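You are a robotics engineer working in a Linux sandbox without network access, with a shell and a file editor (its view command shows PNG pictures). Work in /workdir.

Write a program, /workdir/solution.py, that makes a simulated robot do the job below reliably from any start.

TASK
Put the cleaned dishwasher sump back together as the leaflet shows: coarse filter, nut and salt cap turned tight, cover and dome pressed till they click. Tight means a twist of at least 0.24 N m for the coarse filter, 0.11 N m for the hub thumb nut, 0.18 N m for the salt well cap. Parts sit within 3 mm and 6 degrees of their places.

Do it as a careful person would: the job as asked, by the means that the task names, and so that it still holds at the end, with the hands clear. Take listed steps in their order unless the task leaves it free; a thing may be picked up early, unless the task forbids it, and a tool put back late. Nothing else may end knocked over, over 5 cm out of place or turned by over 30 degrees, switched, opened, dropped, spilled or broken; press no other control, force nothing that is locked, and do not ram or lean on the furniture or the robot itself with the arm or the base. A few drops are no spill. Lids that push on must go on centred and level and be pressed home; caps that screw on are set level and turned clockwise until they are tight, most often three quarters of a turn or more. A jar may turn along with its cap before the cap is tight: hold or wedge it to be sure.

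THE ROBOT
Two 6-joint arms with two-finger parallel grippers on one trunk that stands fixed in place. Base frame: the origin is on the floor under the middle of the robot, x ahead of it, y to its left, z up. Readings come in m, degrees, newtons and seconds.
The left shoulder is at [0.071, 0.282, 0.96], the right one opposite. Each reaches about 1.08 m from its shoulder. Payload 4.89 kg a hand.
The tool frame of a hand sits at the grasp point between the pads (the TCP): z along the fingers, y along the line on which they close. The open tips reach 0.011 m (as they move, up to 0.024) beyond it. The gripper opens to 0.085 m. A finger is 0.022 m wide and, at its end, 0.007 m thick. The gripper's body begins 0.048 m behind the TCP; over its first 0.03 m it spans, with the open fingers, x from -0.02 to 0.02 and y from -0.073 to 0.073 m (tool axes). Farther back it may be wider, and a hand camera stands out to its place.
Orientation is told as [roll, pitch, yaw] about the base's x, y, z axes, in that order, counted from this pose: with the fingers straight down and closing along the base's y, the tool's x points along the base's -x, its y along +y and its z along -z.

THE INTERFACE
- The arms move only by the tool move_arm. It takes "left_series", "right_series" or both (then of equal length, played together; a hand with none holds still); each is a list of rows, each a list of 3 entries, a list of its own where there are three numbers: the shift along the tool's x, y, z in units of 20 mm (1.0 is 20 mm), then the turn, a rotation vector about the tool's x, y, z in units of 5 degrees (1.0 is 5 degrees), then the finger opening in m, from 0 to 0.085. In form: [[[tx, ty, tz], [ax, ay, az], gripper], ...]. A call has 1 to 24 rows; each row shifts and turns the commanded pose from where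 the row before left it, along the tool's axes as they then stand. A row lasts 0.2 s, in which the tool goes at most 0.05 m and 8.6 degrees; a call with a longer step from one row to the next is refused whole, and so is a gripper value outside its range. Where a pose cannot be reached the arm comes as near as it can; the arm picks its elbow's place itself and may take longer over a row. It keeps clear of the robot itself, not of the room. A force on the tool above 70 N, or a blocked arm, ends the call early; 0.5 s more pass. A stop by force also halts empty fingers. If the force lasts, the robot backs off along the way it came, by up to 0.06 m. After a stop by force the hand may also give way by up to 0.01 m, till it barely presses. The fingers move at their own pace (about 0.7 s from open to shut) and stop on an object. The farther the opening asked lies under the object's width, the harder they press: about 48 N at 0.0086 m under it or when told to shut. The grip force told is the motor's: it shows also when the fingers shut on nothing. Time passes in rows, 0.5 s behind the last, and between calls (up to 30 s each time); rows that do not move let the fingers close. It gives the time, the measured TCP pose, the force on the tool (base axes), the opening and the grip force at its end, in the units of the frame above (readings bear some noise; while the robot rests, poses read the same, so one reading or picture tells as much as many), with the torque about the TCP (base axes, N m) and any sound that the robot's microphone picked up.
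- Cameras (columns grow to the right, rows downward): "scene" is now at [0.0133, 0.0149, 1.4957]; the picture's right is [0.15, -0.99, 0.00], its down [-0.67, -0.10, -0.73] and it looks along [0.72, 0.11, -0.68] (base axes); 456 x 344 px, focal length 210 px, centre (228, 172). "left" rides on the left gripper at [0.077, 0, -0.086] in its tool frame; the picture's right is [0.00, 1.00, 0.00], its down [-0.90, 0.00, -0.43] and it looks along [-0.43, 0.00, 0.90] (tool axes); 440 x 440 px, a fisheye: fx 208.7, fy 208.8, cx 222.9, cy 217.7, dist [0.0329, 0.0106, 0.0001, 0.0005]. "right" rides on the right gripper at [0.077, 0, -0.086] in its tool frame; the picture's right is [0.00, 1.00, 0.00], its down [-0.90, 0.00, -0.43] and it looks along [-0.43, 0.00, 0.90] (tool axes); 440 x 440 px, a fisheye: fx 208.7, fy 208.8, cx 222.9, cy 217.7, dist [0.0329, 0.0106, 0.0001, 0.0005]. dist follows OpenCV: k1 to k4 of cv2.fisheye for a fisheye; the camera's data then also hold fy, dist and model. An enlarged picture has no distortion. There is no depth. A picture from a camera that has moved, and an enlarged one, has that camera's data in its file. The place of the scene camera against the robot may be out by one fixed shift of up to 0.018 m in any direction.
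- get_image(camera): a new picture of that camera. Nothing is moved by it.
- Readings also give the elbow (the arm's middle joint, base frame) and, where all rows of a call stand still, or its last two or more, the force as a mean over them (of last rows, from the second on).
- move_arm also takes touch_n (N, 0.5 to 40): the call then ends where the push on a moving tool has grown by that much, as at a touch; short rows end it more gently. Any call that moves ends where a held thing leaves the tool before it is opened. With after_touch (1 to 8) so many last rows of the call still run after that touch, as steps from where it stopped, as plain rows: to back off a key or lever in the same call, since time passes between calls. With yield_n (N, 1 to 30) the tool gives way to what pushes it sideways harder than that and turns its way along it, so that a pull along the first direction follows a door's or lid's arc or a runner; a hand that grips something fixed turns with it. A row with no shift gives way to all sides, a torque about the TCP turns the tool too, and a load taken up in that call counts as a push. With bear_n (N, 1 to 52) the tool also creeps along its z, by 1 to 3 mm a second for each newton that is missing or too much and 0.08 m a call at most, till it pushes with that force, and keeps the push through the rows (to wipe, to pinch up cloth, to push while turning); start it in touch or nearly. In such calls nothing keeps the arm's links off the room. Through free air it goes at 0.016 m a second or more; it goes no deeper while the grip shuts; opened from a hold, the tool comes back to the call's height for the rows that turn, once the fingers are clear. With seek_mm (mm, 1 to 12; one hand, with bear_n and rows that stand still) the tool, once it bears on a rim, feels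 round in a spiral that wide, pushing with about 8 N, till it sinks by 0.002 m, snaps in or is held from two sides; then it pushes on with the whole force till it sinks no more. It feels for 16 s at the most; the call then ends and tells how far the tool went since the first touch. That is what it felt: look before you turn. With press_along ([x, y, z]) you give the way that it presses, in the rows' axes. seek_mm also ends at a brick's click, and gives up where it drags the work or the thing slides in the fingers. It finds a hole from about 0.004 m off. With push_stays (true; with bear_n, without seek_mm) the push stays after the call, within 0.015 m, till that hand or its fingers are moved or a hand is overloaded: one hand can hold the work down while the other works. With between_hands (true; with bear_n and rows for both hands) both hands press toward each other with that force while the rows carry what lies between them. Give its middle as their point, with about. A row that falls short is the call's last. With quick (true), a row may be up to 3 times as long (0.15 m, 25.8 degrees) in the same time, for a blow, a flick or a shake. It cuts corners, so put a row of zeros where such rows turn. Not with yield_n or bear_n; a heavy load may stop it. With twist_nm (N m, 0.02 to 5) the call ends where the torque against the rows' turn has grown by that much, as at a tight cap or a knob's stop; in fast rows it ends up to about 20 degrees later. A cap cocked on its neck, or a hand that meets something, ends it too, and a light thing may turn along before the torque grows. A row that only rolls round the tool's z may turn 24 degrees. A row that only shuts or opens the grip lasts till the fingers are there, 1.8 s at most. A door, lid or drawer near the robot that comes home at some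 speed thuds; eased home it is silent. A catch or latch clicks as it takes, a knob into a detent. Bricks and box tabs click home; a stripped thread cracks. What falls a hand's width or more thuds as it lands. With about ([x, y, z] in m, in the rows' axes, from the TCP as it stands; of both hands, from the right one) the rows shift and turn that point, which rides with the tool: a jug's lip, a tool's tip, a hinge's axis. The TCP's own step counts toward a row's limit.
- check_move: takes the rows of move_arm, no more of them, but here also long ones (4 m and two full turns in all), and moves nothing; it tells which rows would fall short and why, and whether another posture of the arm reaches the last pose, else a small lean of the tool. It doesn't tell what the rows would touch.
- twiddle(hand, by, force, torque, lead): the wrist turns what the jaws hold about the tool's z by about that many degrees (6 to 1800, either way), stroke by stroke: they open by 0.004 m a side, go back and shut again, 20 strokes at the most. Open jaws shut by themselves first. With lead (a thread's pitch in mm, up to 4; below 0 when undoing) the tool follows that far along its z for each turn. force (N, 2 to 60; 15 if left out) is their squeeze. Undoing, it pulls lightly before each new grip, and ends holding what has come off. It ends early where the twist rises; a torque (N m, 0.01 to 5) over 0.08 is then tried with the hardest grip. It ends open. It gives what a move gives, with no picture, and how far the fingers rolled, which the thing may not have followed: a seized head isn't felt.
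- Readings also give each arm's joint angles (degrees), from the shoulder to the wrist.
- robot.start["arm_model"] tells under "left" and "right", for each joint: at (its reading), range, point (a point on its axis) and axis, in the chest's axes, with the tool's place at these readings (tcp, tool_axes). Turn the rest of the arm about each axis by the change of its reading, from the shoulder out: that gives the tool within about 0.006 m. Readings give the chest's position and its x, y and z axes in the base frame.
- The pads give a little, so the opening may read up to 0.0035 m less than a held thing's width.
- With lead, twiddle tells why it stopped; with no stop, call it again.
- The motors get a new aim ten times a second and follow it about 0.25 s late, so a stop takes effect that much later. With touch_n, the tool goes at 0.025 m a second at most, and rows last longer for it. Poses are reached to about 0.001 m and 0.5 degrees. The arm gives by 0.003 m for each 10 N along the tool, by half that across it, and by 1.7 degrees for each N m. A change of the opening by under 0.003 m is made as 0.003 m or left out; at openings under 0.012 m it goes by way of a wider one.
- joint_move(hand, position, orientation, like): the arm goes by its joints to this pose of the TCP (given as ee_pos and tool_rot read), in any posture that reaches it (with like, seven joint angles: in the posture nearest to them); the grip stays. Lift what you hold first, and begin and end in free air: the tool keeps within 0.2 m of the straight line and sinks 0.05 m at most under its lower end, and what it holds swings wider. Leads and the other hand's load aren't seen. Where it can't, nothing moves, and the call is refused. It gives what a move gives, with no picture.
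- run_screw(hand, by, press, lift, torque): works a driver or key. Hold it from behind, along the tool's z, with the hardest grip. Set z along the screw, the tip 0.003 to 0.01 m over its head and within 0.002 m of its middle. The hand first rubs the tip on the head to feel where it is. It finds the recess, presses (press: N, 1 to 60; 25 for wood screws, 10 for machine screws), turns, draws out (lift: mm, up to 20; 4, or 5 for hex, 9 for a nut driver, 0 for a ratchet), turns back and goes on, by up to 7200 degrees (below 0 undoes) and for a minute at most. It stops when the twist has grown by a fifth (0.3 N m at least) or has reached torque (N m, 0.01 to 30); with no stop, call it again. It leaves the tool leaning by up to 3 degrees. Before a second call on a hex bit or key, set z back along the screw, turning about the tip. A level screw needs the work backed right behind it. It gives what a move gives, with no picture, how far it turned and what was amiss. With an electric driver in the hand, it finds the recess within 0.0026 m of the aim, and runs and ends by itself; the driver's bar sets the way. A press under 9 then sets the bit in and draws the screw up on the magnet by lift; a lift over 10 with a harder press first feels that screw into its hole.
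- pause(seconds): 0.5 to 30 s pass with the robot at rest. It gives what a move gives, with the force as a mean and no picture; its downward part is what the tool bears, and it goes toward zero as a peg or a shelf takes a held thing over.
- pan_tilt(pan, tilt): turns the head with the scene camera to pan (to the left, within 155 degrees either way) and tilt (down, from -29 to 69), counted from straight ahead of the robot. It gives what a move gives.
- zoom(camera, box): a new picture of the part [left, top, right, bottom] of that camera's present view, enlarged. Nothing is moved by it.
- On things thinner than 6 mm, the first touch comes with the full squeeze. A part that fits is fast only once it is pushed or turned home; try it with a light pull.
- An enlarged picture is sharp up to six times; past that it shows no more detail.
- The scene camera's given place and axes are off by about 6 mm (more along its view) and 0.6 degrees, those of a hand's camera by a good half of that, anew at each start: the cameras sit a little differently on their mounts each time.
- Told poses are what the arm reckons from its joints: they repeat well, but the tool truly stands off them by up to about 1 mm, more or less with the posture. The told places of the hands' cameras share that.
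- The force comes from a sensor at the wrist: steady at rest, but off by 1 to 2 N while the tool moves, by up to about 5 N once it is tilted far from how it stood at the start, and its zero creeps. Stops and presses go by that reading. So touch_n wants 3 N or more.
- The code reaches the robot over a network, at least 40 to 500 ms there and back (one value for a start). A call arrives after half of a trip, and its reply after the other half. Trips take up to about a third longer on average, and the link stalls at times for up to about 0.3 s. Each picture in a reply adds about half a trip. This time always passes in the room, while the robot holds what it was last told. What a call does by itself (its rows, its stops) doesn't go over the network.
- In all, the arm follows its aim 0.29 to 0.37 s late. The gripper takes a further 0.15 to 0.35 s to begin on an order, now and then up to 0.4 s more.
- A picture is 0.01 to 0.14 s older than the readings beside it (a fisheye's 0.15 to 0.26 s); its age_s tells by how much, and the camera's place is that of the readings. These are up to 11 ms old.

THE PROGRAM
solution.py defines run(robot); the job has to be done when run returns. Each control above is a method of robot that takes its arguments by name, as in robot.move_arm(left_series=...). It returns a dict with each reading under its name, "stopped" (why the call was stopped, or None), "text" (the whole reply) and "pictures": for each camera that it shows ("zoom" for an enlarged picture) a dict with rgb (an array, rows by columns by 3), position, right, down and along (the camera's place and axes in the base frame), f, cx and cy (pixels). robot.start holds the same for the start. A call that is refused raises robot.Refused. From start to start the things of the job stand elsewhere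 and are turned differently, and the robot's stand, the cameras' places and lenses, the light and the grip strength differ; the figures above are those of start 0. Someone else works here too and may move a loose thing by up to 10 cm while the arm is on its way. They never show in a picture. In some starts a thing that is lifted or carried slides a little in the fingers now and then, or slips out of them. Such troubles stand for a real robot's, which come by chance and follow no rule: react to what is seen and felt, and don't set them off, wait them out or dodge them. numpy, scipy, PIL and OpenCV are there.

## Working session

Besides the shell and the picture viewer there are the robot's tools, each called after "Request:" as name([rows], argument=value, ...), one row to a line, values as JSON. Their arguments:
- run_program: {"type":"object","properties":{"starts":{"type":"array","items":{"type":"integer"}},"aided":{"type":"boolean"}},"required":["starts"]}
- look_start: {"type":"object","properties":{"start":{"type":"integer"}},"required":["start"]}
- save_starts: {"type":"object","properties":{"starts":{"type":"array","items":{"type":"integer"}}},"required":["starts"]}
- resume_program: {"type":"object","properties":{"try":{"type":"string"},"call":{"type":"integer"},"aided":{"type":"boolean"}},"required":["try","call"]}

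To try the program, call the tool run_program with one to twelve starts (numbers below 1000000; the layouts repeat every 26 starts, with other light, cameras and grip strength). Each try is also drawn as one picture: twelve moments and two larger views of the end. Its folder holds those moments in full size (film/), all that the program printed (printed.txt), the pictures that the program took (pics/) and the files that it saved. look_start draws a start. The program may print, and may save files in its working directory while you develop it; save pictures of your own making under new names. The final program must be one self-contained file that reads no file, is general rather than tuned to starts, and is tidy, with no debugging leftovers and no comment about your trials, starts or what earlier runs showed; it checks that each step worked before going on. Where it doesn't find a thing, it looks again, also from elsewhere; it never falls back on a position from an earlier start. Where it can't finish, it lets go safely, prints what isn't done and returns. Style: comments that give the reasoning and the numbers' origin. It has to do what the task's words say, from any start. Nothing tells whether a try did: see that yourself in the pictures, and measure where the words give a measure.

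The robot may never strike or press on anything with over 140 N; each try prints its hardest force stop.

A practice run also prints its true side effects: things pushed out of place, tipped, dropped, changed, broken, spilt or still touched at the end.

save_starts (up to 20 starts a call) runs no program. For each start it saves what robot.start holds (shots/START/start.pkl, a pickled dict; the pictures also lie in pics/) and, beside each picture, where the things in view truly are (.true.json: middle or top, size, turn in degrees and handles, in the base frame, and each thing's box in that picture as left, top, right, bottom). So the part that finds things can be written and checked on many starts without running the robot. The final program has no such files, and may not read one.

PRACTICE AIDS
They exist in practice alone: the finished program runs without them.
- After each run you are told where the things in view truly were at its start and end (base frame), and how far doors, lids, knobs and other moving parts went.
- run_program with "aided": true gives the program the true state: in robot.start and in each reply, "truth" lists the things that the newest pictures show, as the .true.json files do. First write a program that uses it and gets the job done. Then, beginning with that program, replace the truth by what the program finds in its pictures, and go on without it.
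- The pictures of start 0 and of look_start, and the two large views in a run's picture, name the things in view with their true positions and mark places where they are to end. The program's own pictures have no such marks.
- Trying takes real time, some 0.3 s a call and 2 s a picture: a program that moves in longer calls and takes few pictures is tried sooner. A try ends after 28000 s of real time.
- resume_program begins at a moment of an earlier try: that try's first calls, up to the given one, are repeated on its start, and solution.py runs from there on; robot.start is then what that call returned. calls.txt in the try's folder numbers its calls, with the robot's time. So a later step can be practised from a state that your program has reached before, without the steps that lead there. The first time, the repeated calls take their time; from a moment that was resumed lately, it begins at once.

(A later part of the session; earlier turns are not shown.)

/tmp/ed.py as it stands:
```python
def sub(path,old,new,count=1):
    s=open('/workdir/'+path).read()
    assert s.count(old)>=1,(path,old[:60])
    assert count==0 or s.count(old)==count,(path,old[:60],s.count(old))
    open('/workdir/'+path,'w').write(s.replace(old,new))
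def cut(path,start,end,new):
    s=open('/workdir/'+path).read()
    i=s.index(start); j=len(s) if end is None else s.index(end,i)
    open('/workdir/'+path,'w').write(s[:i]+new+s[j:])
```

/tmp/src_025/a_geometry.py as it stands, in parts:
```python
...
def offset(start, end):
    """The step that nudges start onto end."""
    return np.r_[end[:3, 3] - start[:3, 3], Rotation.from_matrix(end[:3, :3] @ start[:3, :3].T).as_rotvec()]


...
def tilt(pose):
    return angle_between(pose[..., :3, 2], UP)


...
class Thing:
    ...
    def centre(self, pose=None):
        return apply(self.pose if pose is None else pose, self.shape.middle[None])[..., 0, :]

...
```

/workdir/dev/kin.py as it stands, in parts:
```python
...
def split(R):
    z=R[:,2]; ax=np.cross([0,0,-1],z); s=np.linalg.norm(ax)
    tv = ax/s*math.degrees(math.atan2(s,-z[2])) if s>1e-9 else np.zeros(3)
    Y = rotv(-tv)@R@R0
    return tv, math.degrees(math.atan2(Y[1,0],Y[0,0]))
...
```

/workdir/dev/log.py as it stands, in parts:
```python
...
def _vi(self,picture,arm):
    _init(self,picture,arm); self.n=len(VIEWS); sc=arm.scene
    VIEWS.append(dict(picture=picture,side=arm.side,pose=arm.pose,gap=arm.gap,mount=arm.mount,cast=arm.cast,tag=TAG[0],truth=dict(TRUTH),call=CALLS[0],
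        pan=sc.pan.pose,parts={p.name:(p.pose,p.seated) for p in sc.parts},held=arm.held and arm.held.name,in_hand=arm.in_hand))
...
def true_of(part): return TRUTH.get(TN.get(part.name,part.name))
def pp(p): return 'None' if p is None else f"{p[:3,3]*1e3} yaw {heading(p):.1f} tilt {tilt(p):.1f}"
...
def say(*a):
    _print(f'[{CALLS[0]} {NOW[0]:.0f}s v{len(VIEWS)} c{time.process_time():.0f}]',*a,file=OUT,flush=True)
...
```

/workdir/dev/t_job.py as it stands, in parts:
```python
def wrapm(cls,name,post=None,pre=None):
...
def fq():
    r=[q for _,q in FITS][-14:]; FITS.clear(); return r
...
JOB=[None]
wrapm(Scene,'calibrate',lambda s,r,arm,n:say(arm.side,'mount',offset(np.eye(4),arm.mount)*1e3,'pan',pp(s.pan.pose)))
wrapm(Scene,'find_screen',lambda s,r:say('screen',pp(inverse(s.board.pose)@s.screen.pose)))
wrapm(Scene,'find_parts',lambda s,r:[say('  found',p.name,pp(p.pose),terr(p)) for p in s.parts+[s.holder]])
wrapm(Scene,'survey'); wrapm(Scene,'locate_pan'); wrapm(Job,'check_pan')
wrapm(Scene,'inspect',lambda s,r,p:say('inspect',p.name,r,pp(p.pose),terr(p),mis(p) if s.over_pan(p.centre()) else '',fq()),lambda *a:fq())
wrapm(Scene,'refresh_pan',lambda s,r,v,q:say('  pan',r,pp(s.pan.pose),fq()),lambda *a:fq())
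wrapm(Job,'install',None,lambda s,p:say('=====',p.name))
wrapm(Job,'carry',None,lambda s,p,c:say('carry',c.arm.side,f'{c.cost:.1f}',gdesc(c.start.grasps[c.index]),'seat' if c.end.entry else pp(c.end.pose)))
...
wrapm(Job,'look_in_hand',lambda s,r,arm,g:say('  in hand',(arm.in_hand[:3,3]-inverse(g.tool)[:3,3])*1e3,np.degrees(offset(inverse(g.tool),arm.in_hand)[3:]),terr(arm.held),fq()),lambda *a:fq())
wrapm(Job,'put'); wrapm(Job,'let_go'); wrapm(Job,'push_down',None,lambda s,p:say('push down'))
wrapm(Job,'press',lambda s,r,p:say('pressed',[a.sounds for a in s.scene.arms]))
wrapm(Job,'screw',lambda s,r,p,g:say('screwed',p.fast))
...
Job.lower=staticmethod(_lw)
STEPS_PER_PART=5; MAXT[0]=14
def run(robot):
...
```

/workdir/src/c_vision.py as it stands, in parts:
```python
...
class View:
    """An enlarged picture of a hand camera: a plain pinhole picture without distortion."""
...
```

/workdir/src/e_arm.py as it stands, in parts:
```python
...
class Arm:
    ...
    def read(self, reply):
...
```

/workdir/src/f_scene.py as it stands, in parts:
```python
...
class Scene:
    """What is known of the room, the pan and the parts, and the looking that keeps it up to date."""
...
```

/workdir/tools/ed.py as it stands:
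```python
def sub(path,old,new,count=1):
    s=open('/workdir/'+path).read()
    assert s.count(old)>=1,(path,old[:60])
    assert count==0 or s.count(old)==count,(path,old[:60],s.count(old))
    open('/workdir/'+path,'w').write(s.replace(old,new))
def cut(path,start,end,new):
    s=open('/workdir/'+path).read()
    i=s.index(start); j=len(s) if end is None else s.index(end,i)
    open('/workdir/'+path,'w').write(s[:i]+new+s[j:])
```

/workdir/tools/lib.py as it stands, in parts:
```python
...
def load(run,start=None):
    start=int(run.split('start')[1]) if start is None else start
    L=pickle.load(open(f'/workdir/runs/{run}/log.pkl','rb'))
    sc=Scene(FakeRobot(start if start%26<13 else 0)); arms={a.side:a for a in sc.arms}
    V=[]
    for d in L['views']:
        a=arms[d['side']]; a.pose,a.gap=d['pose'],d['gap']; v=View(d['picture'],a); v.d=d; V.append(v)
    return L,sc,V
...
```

```bash
cd /workdir; cat src/g_grasps.py src/h_job.py src/i_run.py
```

```text
# -------------------------------------------------------------------- grasps

PLAY = 5 * MM       # each open finger stays this far from the part
SQUEEZE = 4 * MM    # an opening this far under a part's width presses with about 19 N
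# Far things can only be reached with a leaning tool, and lying ones are taken from the side.
PITCHES = [0, 180] + [sign * pitch for pitch in (8, 16, 24, 32, 42, 52, 65, 83, 100, 115, 130, 150) for sign in (1, -1)]
BITES = (3.2, 4.2, 5.2, 6.5, 8, 10)   # mm that the fingertips reach past the near end of the held face
GOOD_ENOUGH = 6.0   # the cost of a carry up to which no regrasp is looked for


@dataclass
class Grasp:
    tool: np.ndarray    # the tool's pose in the part's frame
    width: float
    cost: float
    play: float = PLAY


def grasps_of(part):
    """All ways to hold a part in which only the pads touch it. Long contacts and upright tools cost least."""
    grasps = []
    for rank, grip in enumerate(part.grips):
        width, band = grip.width * MM, grip.z1 - grip.z0
        tip, hand = tip_reach(width), hand_spheres(width + 2 * MM, PLAY - MM)
        contact = np.linspace((*grip.at, grip.z0), (*grip.at, grip.z1), 40) * MM
        for spin, pitch, bite in itertools.product(grip.spins, PITCHES, BITES):
            angle = math.radians(pitch)
            near = grip.z0 + band * (0.5 + np.clip(math.cos(angle), -0.5, 0.5))
            # A leaning pad holds with its lower corner, so that this corner need not reach deep.
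            tool = shift(*np.array([*grip.at, near]) * MM) @ turn("z", spin) @ FINGERS_DOWN @ turn("y", pitch) \
                @ shift(4 * MM * math.sin(2 * angle), 0, bite * MM - tip)
            x, _, z = apply(inverse(tool), contact).T
            length = band * np.mean((np.abs(x) < 9.5 * MM) & (z < tip))
            if length > 2.2 and np.min(part.shape.distance(apply(tool, hand[:, :3])) - hand[:, 3]) > -0.5 * MM:
                lean = min(abs(pitch), 45) / (12 if part.soft else 30)
                # The fingers ride up over a shallow edge, the more so on rubber.
                shallow = ((7 if part.soft else 4.5) / bite) ** 2
                grasps.append(Grasp(tool, width, 6 / length + shallow + lean ** 2 + rank))
    return grasps


def pushes_on(part):
    """Poses for pressing a part home: shut fingers on a lid's middle, or a finger on each side of the seal."""
    width, top = 2 * 25.4 * MM * part.soft, part.shape.high[2]
    return [Grasp(shift(z=top) @ FINGERS_DOWN @ turn("y", pitch) @ shift(9 * MM * np.sign(pitch), 0, -tip_reach(width)),
                  width, (pitch / 12) ** 2, play=0) for pitch in PITCHES if abs(pitch) < 35]


class Site:
    """A place for a part, with what it costs each arm to come down onto it by each grasp and at each spin."""

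    def __init__(self, scene, part, pose, grasps, low=0.0, entry=0.0):
        self.pose, self.grasps, self.low, self.entry = pose, grasps, low, entry
        bottom = apply(pose, part.shape.edges[:, 0])[:, 2].min()
        clutter = scene.clutter.pose[2, 3] + scene.clutter.shape.high[2]
        self.top = max(clutter + TRAVEL_MARGIN + 2 * MM - bottom, entry + 15 * MM, low + 25 * MM)
        self.tools = pose @ part.spins @ np.array([grasp.tool for grasp in grasps])[:, None]
        self.things = scene.in_way_of_hand(part)
        self.costs = {arm: self.rate(arm, self.tools, grasps) for arm in scene.arms if arm.calibrated}

    def rate(self, arm, tools, grasps):
        """Infinite where the arm does not reach or the hand would touch something, and higher near those limits."""
        levels = [level for level in self.low + np.array([0, 8, 20, 45]) * MM if level < self.top] + [self.top]
        joints, reachable = arm.linkage.solve(np.array([raised(tools, level) for level in levels]), arm.posture)
        spare = np.minimum(joints - JOINT_LOW, JOINT_HIGH - joints).min((0, -1))
        cost = 1.5 * ramp(spare, 15, 0) + np.abs(joints[0, ..., 5]) / 400 + 2 * (1 + tools[..., 2, 2])
        cost[~reachable.all(0) | (tools[..., 2, 2] > -0.25)] = np.inf
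        room = np.full(cost.shape, np.inf)
        for width, play in {(grasp.width, grasp.play) for grasp in grasps}:
            alike = np.array([grasp.width == width for grasp in grasps])[:, None]
            for level in joints:
                alive = alike & np.isfinite(cost) & (room > 0.3 * MM)
                if alive.any():
                    room[alive] = np.minimum(room[alive], arm.clearance(level[alive], hand_spheres(width, play),
                                                                        self.things, reach=5 * MM))
        return np.where(room > 0.3 * MM, cost + 1.5 * ramp(room, 4 * MM, 0) ** 2, np.inf)

    def best_tool(self, arm, index):
        return self.tools[index, np.argmin(self.costs[arm][index])]


@dataclass
class Carry:
    cost: float
    arm: Arm
    index: int      # of the grasp
    start: Site
    end: Site


def best_carry(start, end):
    """The cheapest arm and grasp that work at both sites."""
    carries = []
    for arm in start.costs:
        costs = start.costs[arm].min(1) + end.costs[arm].min(1) + [grasp.cost for grasp in start.grasps]
        carries.append(Carry(costs.min() + 0.2 * arm.parked, arm, int(costs.argmin()), start, end))
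    return min(carries, key=lambda carry: carry.cost)


def free_spots(scene, part):
    """Well spread points on the board with room for the part and the fingers, those near the robot first."""
    size = np.linalg.norm(part.shape.high[:2]) if not part.round else part.shape.radius
    spots = combine(scene.board.pose, grid(0.195 - min(size, 0.05), 0.385 - min(size, 0.05), 0.01))[:, :3, 3]
    room = np.min([thing.distance(spots + [0, 0, 4 * MM], 0.2) for thing in scene.solid_things(part)], 0)
    cost = spots[:, 0] + 0.3 * np.linalg.norm(spots - part.centre(), axis=1) - 3 * np.minimum(room, size + 0.04)
    cost[room < min(size + 0.012, 0.055)] = np.inf
    while np.isfinite(cost).any():
        spot = spots[cost.argmin()]
        cost[np.linalg.norm(spots - spot, axis=1) < 0.09] = np.inf
        yield spot


def stops_for(scene, part):
    """Poses in which the part can be set down for a new grasp. Lying ones come last, as round parts may roll."""
    spots = list(itertools.islice(free_spots(scene, part), 8))
    yaws = turn("z", heading(scene.board.pose) + np.arange(0, 360 / (1 if part.round else len(part.spins)), 45))
    ways = [np.eye(4)[None] if part.round else yaws]
    if part.round and tilt(part.pose) > 45:
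        ways.append(combine(yaws, turn("y", part.lying)))
    others = scene.solid_things(part)
    for attitudes in ways:
        for spot in spots:
            for pose in scene.resting(part, spot[None], attitudes):
                outline = apply(pose, part.shape.edges[:, 0])
                on_board = np.all(scene.support(outline[::7]) > scene.board.pose[2, 3] - MM)
                if on_board and min(thing.distance(outline, 0.02).min() for thing in others) > 8 * MM:
                    yield pose


def plan_carry(scene, part, grasps):
    """The next carry on the part's way: to its seat if one grasp will do, else to a stop from which one will."""
    start = Site(scene, part, part.pose, grasps)
    seat = Site(scene, part, scene.pan.pose @ part.seat, grasps, part.short, part.entry)
    first = best_carry(start, seat)
    total, reached, leading_on = first.cost, [], []
    regrasp = 3.0   # the cost of setting a part down and looking at it again
    for pose in itertools.islice(stops_for(scene, part), 48):
        if total < GOOD_ENOUGH + len(reached):
            break
        stop = Site(scene, part, pose, grasps)
        there, onward = best_carry(start, stop), best_carry(stop, seat)
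        ways = [(there.cost + onward.cost + regrasp, there)]
        if not np.isfinite(total):
            ways += [(a.cost + best_carry(a.end, stop).cost + onward.cost + 2 * regrasp, a) for a in reached]
            ways += [(there.cost + best_carry(stop, b.start).cost + b.cost + 2 * regrasp, there) for b in leading_on]
        total, first = min(ways + [(total, first)], key=lambda way: way[0])
        reached += [there] * bool(np.isfinite(there.cost))
        leading_on += [onward] * bool(np.isfinite(onward.cost))
    if not np.isfinite(total):
        raise Trouble(f"no grasp brings the {part.name} to its seat")
    return first


# ----------------------------------------------------------------------- job

STEPS_PER_PART = 12
GRIPS_PER_THREAD = 40


class Job:
    """Takes each part to its seat and fastens it; what is seen after one step decides the next."""

    def __init__(self, robot):
        self.scene = Scene(robot)

    def prepare(self):
        scene, (right, left) = self.scene, self.scene.arms
        scene.find_board(scene.find_pan() + scene.calibrate(right, 6))
        scene.find_screen()
        scene.calibrate(left, 5)
        scene.find_parts()

    def seat_of(self, part):
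        return self.scene.pan.pose @ part.seat

    def misfit(self, part):
        """How far the part is beside its seat and above it, and by how many degrees it leans or is turned."""
        seat = self.seat_of(part)
        away = part.centre() - part.centre(seat)
        turned = 0 if part.round else min(abs(wrap(heading(part.pose) - heading(pose))) for pose in seat @ part.spins)
        return np.linalg.norm(away[:2]), away[2], max(tilt(part.pose), turned)

    def install(self, part):
        grasps, reason, fastenings = grasps_of(part), "it does not stay in its seat", 0
        for step in range(STEPS_PER_PART):
            try:
                if step:
                    self.scene.locate_pan()
                self.scene.locate(part)
                beside, above, degrees = self.misfit(part)
                # The seats leave about 2 mm of play sideways; a part that is not down in its seat stands 3 mm too high.
                if beside < 2.7 * MM and abs(above) < 2.2 * MM and degrees < 4.5 and part.fast:
                    part.seated = True
                    return
                if part.soft:
                    started, fasten = beside < 6 * MM and degrees < 35 and above < part.entry, self.push_down
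                else:
                    started = (part.click or part.twist) and beside < 3 * MM and degrees < 7 and above < part.short + 3 * MM
                    fasten = self.press if part.click else self.screw
                # What does not go home in two tries is taken off and set on anew.
                if started and fastenings < 2:
                    fastenings += 1
                    fasten(part, grasps)
                else:
                    fastenings = 0
                    self.carry(part, plan_carry(self.scene, part, grasps))
            except Trouble as trouble:
                reason = trouble
                self.let_go()
        raise Trouble(f"{part.name}: {reason}")

    # ---- carrying

    def carry(self, part, carry):
        arm, grasp = carry.arm, carry.start.grasps[carry.index]
        taken_at = self.pick(arm, part, grasp, carry.start.best_tool(arm, carry.index), carry.start.top)
        clicks = arm.clicks
        try:
            self.put(arm, part, grasp, carry.end.best_tool(arm, carry.index), carry.end)
        except Trouble:
            if self.holds(arm, grasp) and not self.scene.over_pan(part.centre(carry.start.pose)):
                self.put(arm, part, grasp, taken_at, carry.start)
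            raise
        part.fast |= part.click and arm.clicks > clicks

    @staticmethod
    def holds(arm, grasp):
        """Empty fingers go to the opening asked. A rigid part stops them at its width, rubber at half of it."""
        least = 0.3 * grasp.width if arm.held and arm.held.soft else grasp.width - 2.8 * MM
        return arm.held is not None and least < arm.gap < grasp.width + 2.8 * MM and arm.squeeze > 5

    def pick(self, arm, part, grasp, tool, top):
        """Returns the tool pose at which the part was taken."""
        arm.opening = min(grasp.width + 2 * PLAY, 0.085)
        arm.travel(raised(tool, top))
        if arm.feel(raised(tool, 25 * MM), 4) > 3 * MM:
            raise Trouble(f"something is in the way to the {part.name}")
        # Someone may have moved it meanwhile, and this hand's own camera tells best where the fingers must go.
        view = arm.zoom(part.centre(), part.shape.radius + 0.012, rest=2)
        seen = fit(part, part.pose, [view], uncertainty(1, 0.3, 1, 2), others=self.scene.solid_things(part))
        moved = part.centre(seen.pose) - part.centre()
        if seen.quality < 0.7 * FOUND or np.linalg.norm(moved) > 4 * MM:
            raise Trouble(f"the {part.name} is no longer where it was")
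        part.pose, tool = shift(*moved) @ part.pose, shift(*moved) @ tool
        if arm.feel(raised(tool, 13 * MM), 4) > 2 * MM or arm.feel(tool, 4, step=0.003) > 2 * MM:
            raise Trouble(f"the fingers do not get round the {part.name}")
        arm.set_opening(0 if part.soft else grasp.width - SQUEEZE)
        arm.held, arm.in_hand = part, inverse(arm.pose) @ part.pose
        # The pan weighs some 20 N, and a part that is caught in it would lift it.
        guarded = top if self.scene.over_pan(part.centre()) else 10 * MM
        if self.holds(arm, grasp) and arm.feel(raised(tool, guarded), 7, step=0.004) > 3 * MM and self.holds(arm, grasp):
            part.fast |= part.click
            raise Trouble(f"the {part.name} does not come free")
        if not self.holds(arm, grasp):
            raise Trouble(f"the {part.name} is not in the fingers")
        part.fast = not (part.click or part.twist)
        if arm.move(raised(tool, top), step=0.012) or not self.holds(arm, grasp):
            raise Trouble(f"the {part.name} has slipped out of the fingers")
        return tool

    def look_in_hand(self, arm, grasp):
        """Updates how the part sits in the fingers. The pads fix it sideways, but it can slide and swing between them."""
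        part, tip = arm.held, np.array([[0, 0, tip_reach(grasp.width) - 3 * MM]])
        pose = arm.pose @ arm.in_hand
        view = arm.zoom(part.centre(pose), min(part.shape.radius + 0.012, 0.11), rest=2)
        pivot, axes = apply(arm.pose, tip)[0], arm.pose[:3, [2, 0, 1]]

        def prior(*spreads):
            to_pivot = np.eye(6)
            to_pivot[:3, 3:] = np.cross(np.eye(3), pivot - pose[:3, 3]).T
            return to_pivot.T @ uncertainty(*spreads, axes) @ to_pivot

        still = fit(part, pose, [view], prior(0.7, 0.7, 0.7, 0.7))
        along, down = np.meshgrid(np.arange(-12, 13, 3) * MM, np.arange(-3, 13, 3) * MM)
        guesses = [pose]
        spins = turn("z", np.zeros(1) if part.round else np.arange(-10, 11, 2))
        for most in (6, 60):
            slides = combine(arm.pose @ shift(*tip[0]), shift(along, 0, down), turn("y", np.arange(-most, most + 1, 6)),
                             shift(*-tip[0]) @ arm.in_hand, spins)
            guesses += search(part, slides, [view], 3 * MM, keep=2, lean=0.5)
        # One picture tells little of depth, so a big swing has to fit clearly better than a small one.
        slid = max((fit(part, guess, [view], prior(4, 1, 3, 15)) for guess in guesses),
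                   key=lambda f: f.quality - angle_between(f.pose[:3, 2], pose[:3, 2]) / 250)
        seen = slid if slid.quality > still.quality + 0.15 else still
        if seen.quality < 0.7 * FOUND:
            raise Trouble(f"the {part.name} is not to be made out in the fingers")
        part.pose, arm.in_hand = seen.pose, inverse(arm.pose) @ seen.pose

    def aim(self, arm, grasp, goal, site):
        """The tool pose that puts the held part at the goal. A round one is spun as suits the arm."""
        part = arm.held
        spins = np.arange(-30, 31, 7.5) if part.round else np.zeros(1)
        if part.round:
            spins = spins + heading(inverse(goal) @ arm.pose @ arm.in_hand)
        tools = goal @ turn("z", spins) @ inverse(arm.in_hand)
        costs = site.rate(arm, tools[None], [grasp])[0] + np.abs(spins - spins.mean()) / 10
        if not np.isfinite(costs.min()):
            raise Trouble(f"the {part.name} has slid too far in the fingers")
        return tools[costs.argmin()]

    def put(self, arm, part, grasp, tool, site):
        goal = tool @ inverse(grasp.tool)
        if not part.round:
            # The fingers may have turned it as they shut, and its ends reach far.
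            self.look_in_hand(arm, grasp)
            tool = self.aim(arm, grasp, goal, site)
        arm.travel(raised(tool, site.top))
        for _ in range(2):
            if not self.holds(arm, grasp):
                raise Trouble(f"the {part.name} has slipped out of the fingers")
            self.look_in_hand(arm, grasp)
            tool = self.aim(arm, grasp, goal, site)
            arm.move(arm.sparing(raised(tool, site.top)))
            weight = arm.force[2]
            short, before = self.lower(arm, tool, site), site.entry + 5 * MM
            # A part that bears on a rim is felt in; there may be a second rim farther down.
            while site.low + 2 * MM < short < before - MM and site.entry and not part.soft and self.holds(arm, grasp):
                arm.rest(3, seek_mm=4, **arm.pressing(8))
                arm.unload(weight)
                short, before = self.lower(arm, frame(arm.pose[:3, :3], [*arm.pose[:2, 3], tool[2, 3]]), site), short
            if -5 * MM < short < site.low + 2 * MM or not site.entry or not self.holds(arm, grasp):
                break
            arm.feel(raised(arm.pose, site.top - short), 7)
        else:
            raise Trouble(f"the {part.name} does not go into its seat")
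        arm.unload(weight)
        arm.held = None
        arm.set_opening(grasp.width + 2 * PLAY)
        if site.entry and not (part.click or part.twist):
            part.pose = goal
        arm.move(raised(arm.pose, 10 * MM), step=0.004)
        arm.move(raised(tool, site.top), step=0.012)

    @staticmethod
    def lower(arm, tool, site):
        """Goes down till it touches, slowly from where that may happen. Returns the height left."""
        for height in site.entry + np.array([11, 4]) * MM:
            if arm.pose[2, 3] > tool[2, 3] + height + 2 * MM and arm.feel(raised(tool, height)) > 2 * MM:
                break
        else:
            # The arm gives by 1.5 mm before it feels 5 N.
            arm.feel(raised(tool, -6 * MM), step=0.002)
        return arm.pose[2, 3] - tool[2, 3]

    def let_go(self):
        """After trouble: sets down whatever is still held, and lifts the hands clear."""
        for arm in self.scene.arms:
            if arm.held and arm.squeeze > 5 and arm.gap > 2 * MM:
                weight = arm.force[2]
                arm.feel(raised(arm.pose, self.scene.board.pose[2, 3] - arm.pose[2, 3]), 4, step=0.003)
                arm.unload(weight)
            elif arm.held:
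                arm.held.lose()
            if arm.held:
                arm.held = None
                arm.set_opening(arm.gap + 2 * PLAY)
            height = self.scene.clutter.pose[2, 3] + 0.11 - arm.pose[2, 3]
            if height > 0 and not arm.parked:
                arm.feel(raised(arm.pose, height), 10)

    # ---- fastening

    def reach_over(self, part, height):
        """Brings the fingers over a part that stands that high in its seat. Returns the arm and its pushing pose."""
        site = Site(self.scene, part, self.seat_of(part), pushes_on(part), entry=height)
        costs = {arm: site.costs[arm].min(1) + [push.cost for push in site.grasps] + 0.5 * arm.parked for arm in site.costs}
        arm = min(costs, key=lambda a: costs[a].min())
        if not np.isfinite(costs[arm].min()):
            raise Trouble(f"no finger reaches the {part.name}")
        index = costs[arm].argmin()
        arm.opening, tool = site.grasps[index].width, site.best_tool(arm, index)
        arm.travel(raised(tool, site.top))
        return arm, tool, site

    def push_down(self, part, _):
        arm, tool, site = self.reach_over(part, part.entry + 10 * MM)
        if arm.feel(raised(tool, site.entry)) < 2 * MM:
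            arm.feel(raised(tool, 0.5 * MM), step=0.003)
        arm.move(raised(tool, site.top), step=0.01)
        part.pose = self.seat_of(part)

    def press(self, part, _):
        """Push fits take up to 45 N; the push grows only till the click is heard."""
        arm, tool, site = self.reach_over(part, part.short + 3 * MM)
        clicks = arm.clicks
        if abs(self.lower(arm, tool, site)) < site.entry:
            for newtons in (15, 28, 40, 52):
                if arm.clicks == clicks:
                    arm.rest(8, **arm.pressing(newtons))
        part.fast = arm.clicks > clicks
        arm.move(raised(tool, site.top), step=0.01)
        part.pose = self.seat_of(part)

    def best_stroke(self, part, grasps):
        """Arm, grasp, first spin and arc (degrees) for turning the part clockwise in long strokes."""
        grasps = [grasp for grasp in grasps if grasp.tool[2, 2] < -0.7]
        site = Site(self.scene, part, self.seat_of(part), grasps, entry=part.short)
        count, strokes = len(part.spins), []
        for arm, costs in site.costs.items():
            for length in range(2, count * 2 // 3):
                worst = np.max([np.roll(costs, i, 1) for i in range(length + 1)], 0)
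                total = worst + np.array([grasp.cost for grasp in grasps])[:, None] + 16 / length + 0.2 * arm.parked
                index, first = np.unravel_index(total.argmin(), total.shape)
                strokes.append((total.min(), arm, grasps[index], first * 360 / count, length * 360 / count))
        cost, *stroke = min(strokes, key=lambda s: s[0])
        if not np.isfinite(cost):
            raise Trouble(f"no hand can turn the {part.name}")
        return (*stroke, site.top)

    def screw(self, part, grasps):
        """Turns the part about its own axis: in long strokes till it is snug, then in small steps till it is tight.

        The wrist's zero wanders with the pose, so the twist is measured against the open hand in the same place.
        """
        arm, grasp, first, arc, top = self.best_stroke(part, grasps)
        wanted = 1.25 * part.twist + 0.05   # the reading scatters by 0.03 N m
        height, turned, snug = max(self.misfit(part)[1], 0), 0.0, False
        # On its thread the part is centred, so that it tells the axis as well as the pan does.
        seat = shift(*(part.pose - self.seat_of(part))[:2, 3] / 2) @ self.seat_of(part)

        def tool_at(spin, above):
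            return seat @ shift(z=above) @ turn("z", first - spin) @ grasp.tool

        def progress():
            return (first - heading(inverse(seat) @ arm.pose @ inverse(grasp.tool)) + 30) % 360 - 30

        def twist():
            lever = arm.pose[:3, 3] - seat[:3, 3]
            return arm.torque[2] + np.cross(lever, arm.force)[2]

        arm.opening = grasp.width + 2 * PLAY
        arm.travel(raised(tool_at(0, 0), top))
        if arm.feel(tool_at(0, height + 15 * MM), 4) > 2 * MM or arm.feel(tool_at(0, height), 4) > 2 * MM:
            raise Trouble(f"the fingers do not get round the {part.name}")
        for _ in range(GRIPS_PER_THREAD):
            if progress() > arc - 10:
                arm.follow(tool_at(np.linspace(progress(), 0, math.ceil(progress() / 7.5) + 1)[1:], height), rest=1)
            begun = progress()
            arm.settle(tool_at(begun, height))
            arm.rest(2)
            free, weight, loads = twist(), arm.force[2], [-np.inf]
            arm.set_opening(grasp.width - SQUEEZE)
            if abs(arm.gap - grasp.width) > 2.8 * MM:
                raise Trouble(f"the {part.name} is not in the fingers")
            gripped = arm.pose[2, 3]
            if snug:
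                while min(loads[-2:]) < free + wanted and len(loads) < 11 and progress() < arc:
                    arm.follow([tool_at(progress() + 2.5, arm.pose[2, 3] - tool_at(0, 0)[2, 3])], rest=3)
                    loads.append(twist())
            else:
                spins = np.linspace(begun, arc, math.ceil((arc - begun) / 5) + 1)[1:]
                snug = bool(arm.follow(tool_at(spins, height), rest=1, twist_nm=0.15, **arm.pressing(4)))
            turned += progress() - begun
            arm.unload(weight)
            height = max(height + arm.pose[2, 3] - gripped, 0)
            arm.set_opening(grasp.width + 2 * PLAY)
            if len(loads) > 1:
                part.fast = min(loads[-2:]) - twist() > wanted
                snug = loads[-1] - twist() > 0.5 * part.twist
            if part.fast or turned > 1500:
                break
        arm.move(raised(arm.pose, top), step=0.01)
        part.pose = self.seat_of(part)


def run(robot):
    job = Job(robot)
    try:
        job.prepare()
        for part in job.scene.parts:
            job.install(part)
    except Trouble as trouble:
        # Later parts cover earlier ones, so it does not go on past a part that is missing.
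        print(f"Stopped: {trouble}. Not done:", ", ".join(part.name for part in job.scene.parts if not part.seated))
    with suppress(Trouble):
        job.let_go()
        for arm in job.scene.arms:
            job.scene.park(arm)
```

```bash
cd /workdir; cat tools/lib.py; cat tools/tr.py tools/mv.py tools/sv.py tools/ins.py; ls tools runs; df -h . | tail -1; du -sh runs
```

```text
import pickle,sys,time,glob,json
exec(''.join(open(f).read() for f in sorted(glob.glob('/workdir/src/[a-z]_*.py'))))
np.set_printoptions(precision=2,suppress=True,linewidth=170)
class FakeRobot:
    def __init__(s,start): s.start=pickle.load(open(f'/workdir/shots/{start%26}/start.pkl','rb'))
def load(run,start=None):
    start=int(run.split('start')[1]) if start is None else start
    L=pickle.load(open(f'/workdir/runs/{run}/log.pkl','rb'))
    sc=Scene(FakeRobot(start if start%26<13 else 0)); arms={a.side:a for a in sc.arms}
    V=[]
    for d in L['views']:
        a=arms[d['side']]; a.pose,a.gap=d['pose'],d['gap']; v=View(d['picture'],a); v.d=d; V.append(v)
    return L,sc,V
def draw(view,items,scale=1.0,tag=''):
    im=view.rgb[:,:,::-1].astype(float); im=np.clip((im/np.percentile(im,99.5))**0.8*255,0,255).astype(np.uint8).copy()
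    im=cv2.resize(im,None,fx=scale,fy=scale,interpolation=cv2.INTER_CUBIC if scale>1 else cv2.INTER_AREA)
    for thing,pose in items:
        if pose is None: continue
        eye=view.camera[:3,3]; p,t,w=thing.shape.outline(apply(inverse(pose),eye[None])); p=apply(pose,p[0]); ok=w[0]>0
        ok[ok]=~hidden(p[ok],eye,[Thing('',thing.shape,pose)])
        for u,v in (view.project(p[ok])+0.5)*scale-0.5:
            if abs(u)<5000 and abs(v)<5000: cv2.circle(im,(int(u*16),int(v*16)),10,(0,0,255),-1,cv2.LINE_AA,4)
    cv2.putText(im,str(tag),(5,18),0,0.55,(0,255,255),2)
    return im
def mont(T,cols,name='a'):
    h=max(t.shape[0] for t in T); w=max(t.shape[1] for t in T)
    T=[cv2.copyMakeBorder(t,0,h-t.shape[0],0,w-t.shape[1],0) for t in T]
    while len(T)%cols: T.append(T[0]*0)
    cv2.imwrite(f'/workdir/view/{name}.png',np.vstack([np.hstack(T[i:i+cols]) for i in range(0,len(T),cols)]))
def pp(p): return f"{p[:3,3]*1e3} yaw {heading(p):.2f} tilt {tilt(p):.2f}"
TN={'spray arm':'short spray arm'}
def prep(run):
    L,sc,V=load(run)
    for a in sc.arms: a.mount=L['mounts'][a.side]; a.cast=L['casts'][a.side]; a.calibrated=True
    sc.pan.pose=L['pan']; sc.screen.pose=L['board']@SCREEN_NEAR; sc.set_board(shift(*L['board'][:2,3],L['pan'][2,3])@turn('z',heading(L['board'])))
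    return L,sc,V
RUNS=['015_start26','015_start31','015_start36','015_start37','020_start38']
import sys,re
run=sys.argv[1]; a=sys.argv[2] if len(sys.argv)>2 else ''; n=int(sys.argv[3]) if len(sys.argv)>3 else 999; w=int(sys.argv[4]) if len(sys.argv)>4 else 150
on=not a; k=0
for l in open(f'/workdir/runs/{run}/trace.txt'):
    if a and a in l: on=True
    if not on: continue
    l=re.sub(r' c\d+\]',']',l.rstrip()); l=re.sub(r'(\d\.\d)\d+(?=[ \]])(?![^\[]*,)',r'\1',l); l=re.sub(r' +',' ',l).replace('[ ','[').replace('truth-err','te').replace('np.float64','')
    print(l[:w]); k+=1
    if k>=n: break
import sys,re
run=sys.argv[1]; sel=set()
for a in sys.argv[2].split(','):
    b=a.split('-'); sel|=set(range(int(b[0]),int(b[-1])+1))
w=int(sys.argv[3]) if len(sys.argv)>3 else 170
for l in open(f'/workdir/runs/{run}/moves.txt'):
    if int(l.split()[0]) in sel:
        l=re.sub(r" j \[.*?\]","",l); l=re.sub(r"(left|right) joints allow[^|]*\|?","",l); l=l.replace('move_arm ','').replace("'",'').replace(', ',' ').replace('{} ','')
        l=re.sub(r'stopped in row (\d+) \(\w+ hand\)',r'STOP\1',l); l=re.sub(r'the force on the tool changed by as much as was asked.*?(\||$)','touch ',l); l=re.sub(r'hardest press.*','',l)
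        l=re.sub(r'pos \[(.*?)\]',lambda m:'['+' '.join(f'{float(x)*1e3:.1f}' for x in m[1].split())+']',l)
        print(l.rstrip()[:w])
# show views: sv.py RUN part i j k ...   (draws the part where the program thought it was)
exec(open('/workdir/tools/lib.py').read())
L,sc,V=prep(sys.argv[1]); T=[]
names=sys.argv[2].split(',')
idx=[int(a) for a in sys.argv[3:]]
for i in idx:
    v=V[i]; d=v.d; items=[]
    for p in sc.parts:
        if any(n in p.name for n in names if n):
            items.append((p, d['pose']@d['in_hand'] if d['held']==p.name else d['parts'][p.name][0]))
    if 'pan' in names: items.append((sc.pan,d['pan']))
    T.append(draw(v,items,(360 if len(idx)>4 else 500)/max(v.rgb.shape[:2]),f"{i} {d['tag']}"))
mont(T,3 if len(idx)>4 else 2)
import re,sys,glob,collections
R=collections.defaultdict(list)
for f in sorted(glob.glob(f'/workdir/runs/{sys.argv[1]}*/trace.txt')):
    s=f.split('start')[1].split('/')[0]; part=None; seat=False; cur=None
    for l in open(f):
        if '=====' in l: part=l.split('===== ')[1].strip()
        if '] carry' in l:
            seat=l.rstrip().endswith('seat'); cur=[s+':'] if seat else None
            if seat: R[part].append(cur)
        if 'inspect' in l:
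            m=re.search(r'above (\S+) deg (\S+)',l)
            if cur and m: cur.append(f'>{m[1]}')
            cur=None
        if 'lowered' in l and cur is not None: cur.append(re.search(r'short (\S+)',l)[1])
        if 'TROUBLE' in l and cur is not None: cur.append('!')
for p,v in R.items(): print(p,' | '.join(' '.join(c) for c in v))
runs:
002_start1
003_start0
004_start3
005_start3
006_start3
007_start3
008_start2
008_start6
008_start9
009_start4
010_start4
011_start4
012_start4
013_start4
014_start4
015_start26
015_start27
015_start31
015_start36
015_start37
015_start38
016_start38
017_start38
018_start31
018_start38
019_start2
019_start5
019_start6
020_start27
020_start38
021_start27
021_start30
022_start4
023_start4
024_start0
024_start3
024_start4
025_start0
025_start4
025_start5
025_start7
025_start8
025_start9

tools:
b1.py
b2.py
c1.py
c10.py
c11.py
c2.py
c3.py
c4.py
c5.py
c6.py
c7.py
c8.py
c9.py
col.py
d1.py
d2.py
d3.py
d4.py
d5.py
d6.py
ed.py
f1.py
grip.py
h1.py
h2.py
i1.py
i2.py
ins.py
k1.py
k2.py
k3.py
k4.py
k5.py
k6.py
k7.py
k8.py
lib.py
meas.py
mont.py
mv.py
p1.py
p2.py
pan3.pkl
panfit.py
panfit2.py
panfit3.py
partfit.py
partfit2.py
partfit3.py
pm.py
r1.py
refine.py
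sv.py
t1.py
tr.py
truth.py
v.py
/dev/vda        252G  3.6G   78G   5% /
2.1G	runs
```

View /workdir/start0/pics/000_scene.png

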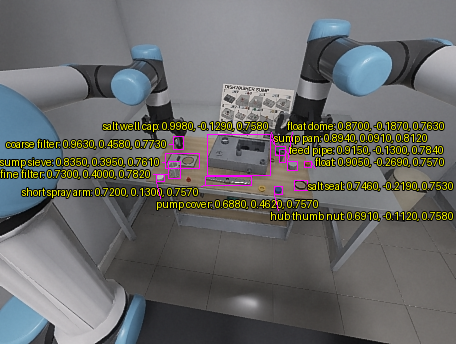

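```bash
cd /workdir; python - <<'E'
exec(open('/workdir/tools/ed.py').read())
sub('dev/t_job.py',"wrapm(Scene,'survey'); wrapm(Scene,'locate_pan'); wrapm(Job,'check_pan')","wrapm(Scene,'survey')\nwrapm(Scene,'locate_pan',lambda s,r:say('  pan',pp(s.pan.pose),fq()[-3:],panerr(s)),lambda *a:fq())")
sub('dev/t_job.py',"wrapm(Scene,'refresh_pan',lambda s,r,v,q:say('  pan',r,pp(s.pan.pose),fq()),lambda *a:fq())\n","""def panerr(s):
    t=TRUTH.get('sump pan'); return '' if not t else f"truth {np.array(t['centre'])*1e3} {t.get('turn')}"
_cand=Scene.candidates
def _cd(self,part,views,around,hx,hy,step,odd=False,on_pan=False):
    t=time.process_time(); r=_cand(self,part,views,around,hx,hy,step,odd,on_pan)
    if on_pan and hx>0.05: say('   cands',part.name,odd,hx,f'{time.process_time()-t:.0f}s',[(np.round(part.centre(f.pose)*1e3).tolist(),round(float(tilt(f.pose))),round(float(f.quality),2)) for f in sorted(r,key=lambda f:-f.quality)[:3]],true_of(part) and (true_of(part)['centre'],true_of(part)['tilt']))
    return r
Scene.candidates=_cd
""")
sub('dev/t_job.py',"wrapm(Job,'push_down',None,lambda s,p:say('push down'))","wrapm(Job,'push_down',None,lambda s,p,_:say('push down'))")
sub('dev/t_job.py',"lambda s,r,p:say('pressed',[a.sounds for a in s.scene.arms])","lambda s,r,p,_:say('pressed',p.fast)")
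sub('dev/t_job.py',"'pan',pp(s.pan.pose)))","'pan',pp(s.pan.pose),'bias',offset(np.eye(4),arm.bias)*1e3))")
sub('dev/log.py',"dict(picture=picture,side","dict(picture={k:v for k,v in picture.items() if k!='rgb'},bias=arm.bias,side")
sub('tools/lib.py',"        a=arms[d['side']]; a.pose,a.gap=d['pose'],d['gap']; v=View(d['picture'],a); v.d=d; V.append(v)",
"""        a=arms[d['side']]; a.pose,a.gap,a.bias=d['pose'],d['gap'],d.get('bias',np.eye(4))
        if 'rgb' not in d['picture']: d['picture']['rgb']=cv2.imread(f"/workdir/runs/{run}/pics/{d['call']:03d}_zoom.png")[:,:,::-1].copy()
        v=View(d['picture'],a); v.d=d; V.append(v)""")
E
python - <<'E'
import pickle,cv2,numpy as np
L=pickle.load(open('/workdir/runs/025_start8/log.pkl','rb'))
for i in (0,40,len(L['views'])-1):
    d=L['views'][i]; im=cv2.imread(f"/workdir/runs/025_start8/pics/{d['call']:03d}_zoom.png")
    print(d['call'], None if im is None else np.abs(im[:,:,::-1].astype(int)-d['picture']['rgb']).max())
print(L['truth']['sump pan']); print(L['truth']['hub thumb nut'])
E
ls runs/025_start8 runs/025_start8/pics | head -30; du -sh runs/025_start8/*; ./mk t_job
```

```text
2 0
145 None
965 None
{'name': 'sump pan', 'centre': [0.889, 0.025, 0.812], 'size': [0.3, 0.244, 0.127], 'yaw': -93.0, 'tilt': 0, 'foot_top_z': [0.749, 0.876]}
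{'name': 'hub thumb nut', 'centre': [0.922, 0.023, 0.879], 'size': [0.032, 0.032, 0.018], 'yaw': 151.0, 'tilt': 0, 'foot_top_z': [0.87, 0.888]}
runs/025_start8:
calls.txt
film
film.png
log.pkl
moves.txt
pics
printed.txt
solution.py
trace.txt

runs/025_start8/pics:
000_left.json
000_left.png
000_right.json
000_right.png
000_scene.json
000_scene.png
002_zoom.json
002_zoom.png
003_zoom.json
003_zoom.png
006_zoom.json
006_zoom.png
008_zoom.json
008_zoom.png
012_zoom.json
012_zoom.png
015_zoom.json
015_zoom.png
20K	runs/025_start8/calls.txt
2.4M	runs/025_start8/film
1.2M	runs/025_start8/film.png
120M	runs/025_start8/log.pkl
216K	runs/025_start8/moves.txt
58M	runs/025_start8/pics
4.0K	runs/025_start8/printed.txt
108K	runs/025_start8/solution.py
32K	runs/025_start8/trace.txt[ WARN:0@0.132] global loadsave.cpp:275 findDecoder imread_('/workdir/runs/025_start8/pics/145_zoom.png'): can't open/read file: check file path/integrity
[ WARN:0@0.132] global loadsave.cpp:275 findDecoder imread_('/workdir/runs/025_start8/pics/965_zoom.png'): can't open/read file: check file path/integrity
```

```bash
cd /workdir; ls runs/025_start8/pics | grep png | sort -n | tr '\n' ' ' | cut -c1-900; echo; ls runs/025_start8/pics | grep -c png; python - <<'E'
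import pickle,cv2,numpy as np
L=pickle.load(open('/workdir/runs/025_start8/log.pkl','rb'))
print(len(L['views']),[d['call'] for d in L['views']][:60])
print({k:(type(v),getattr(v,'shape',None)) for k,v in L['views'][0]['picture'].items()})
E
head -12 runs/025_start8/calls.txt
```

```text
000_left.png 000_right.png 000_scene.png 002_zoom.png 003_zoom.png 006_zoom.png 008_zoom.png 012_zoom.png 015_zoom.png 019_zoom.png 023_zoom.png 027_zoom.png 030_zoom.png 032_zoom.png 039_zoom.png 042_zoom.png 046_zoom.png 049_zoom.png 052_zoom.png 056_zoom.png 059_zoom.png 061_zoom.png 063_zoom.png 066_zoom.png 068_zoom.png 070_zoom.png 073_zoom.png 075_zoom.png 083_zoom.png 092_zoom.png 094_zoom.png 103_zoom.png 105_zoom.png 120_zoom.png 122_zoom.png 125_zoom.png 127_zoom.png 132_zoom.png 144_zoom.png 146_zoom.png 157_zoom.png 159_zoom.png 163_zoom.png 174_zoom.png 176_zoom.png 178_zoom.png 181_zoom.png 185_zoom.png 199_zoom.png 201_zoom.png 203_zoom.png 205_zoom.png 211_zoom.png 213_zoom.png 215_zoom.png 217_zoom.png 231_zoom.png 233_zoom.png 235_zoom.png 238_zoom.png 243_zoom.png 256_zoom.png 258_zoom.png 260_zoom.png 262_zoom.png 273_zoom.png 275_zoom.png 277_zoom.png 279_zoom.png 2

218
215 [2, 3, 5, 7, 10, 12, 15, 18, 21, 23, 25, 30, 32, 35, 37, 39, 42, 44, 46, 48, 50, 52, 54, 56, 58, 64, 72, 74, 82, 84, 97, 99, 101, 103, 107, 118, 120, 130, 132, 135, 145, 147, 149, 151, 155, 168, 170, 172, 174, 179, 181, 183, 185, 198, 200, 202, 204, 209, 221, 223]
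{'position': (<class 'numpy.ndarray'>, (3,)), 'right': (<class 'numpy.ndarray'>, (3,)), 'down': (<class 'numpy.ndarray'>, (3,)), 'along': (<class 'numpy.ndarray'>, (3,)), 'f': (<class 'float'>, None), 'cx': (<class 'float'>, None), 'cy': (<class 'float'>, None), 'age_s': (<class 'float'>, None), 'rgb': (<class 'numpy.ndarray'>, (440, 440, 3))}
1 2.5 s move_arm
2 2.6 s zoom
3 2.7 s zoom
4 9.2 s move_arm
5 9.3 s zoom
6 13.3 s move_arm
7 13.3 s zoom
8 19.8 s move_arm
9 21.1 s move_arm
10 21.2 s zoom
11 25.0 s move_arm
12 25.1 s zoom
```

```bash
cd /workdir; python - <<'E'
exec(open('/workdir/tools/ed.py').read())
sub('tools/lib.py',"""cv2.imread(f"/workdir/runs/{run}/pics/{d['call']:03d}_zoom.png")""","cv2.imread(files[len(V)])")
sub('tools/lib.py',"    V=[]\n","    V=[]; files=sorted(glob.glob(f'/workdir/runs/{run}/pics/*_zoom.png'),key=lambda f:int(f.split('/')[-1].split('_')[0]))\n")
import pickle,cv2,glob,numpy as np
L=pickle.load(open('/workdir/runs/025_start8/log.pkl','rb'))
files=sorted(glob.glob(f'/workdir/runs/025_start8/pics/*_zoom.png'),key=lambda f:int(f.split('/')[-1].split('_')[0]))
print([int(np.abs(cv2.imread(files[i])[:,:,::-1].astype(int)-L['views'][i]['picture']['rgb']).max()) for i in (0,40,100,214)])
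E
sed -i 's/^CAP=.*/CAP=[2400,1600,3600]; T0=time.time()/' dev/log.py; sed -i 's/^STEPS_PER_PART=5; MAXT\[0\]=14/STEPS_PER_PART=5; MAXT[0]=14; MAXT[1]=3600/' dev/t_job.py; ./mk t_job; python -c "import solution"; rm -f trace.txt moves.txt
```

```text
[0, 0, 0, 0]
```

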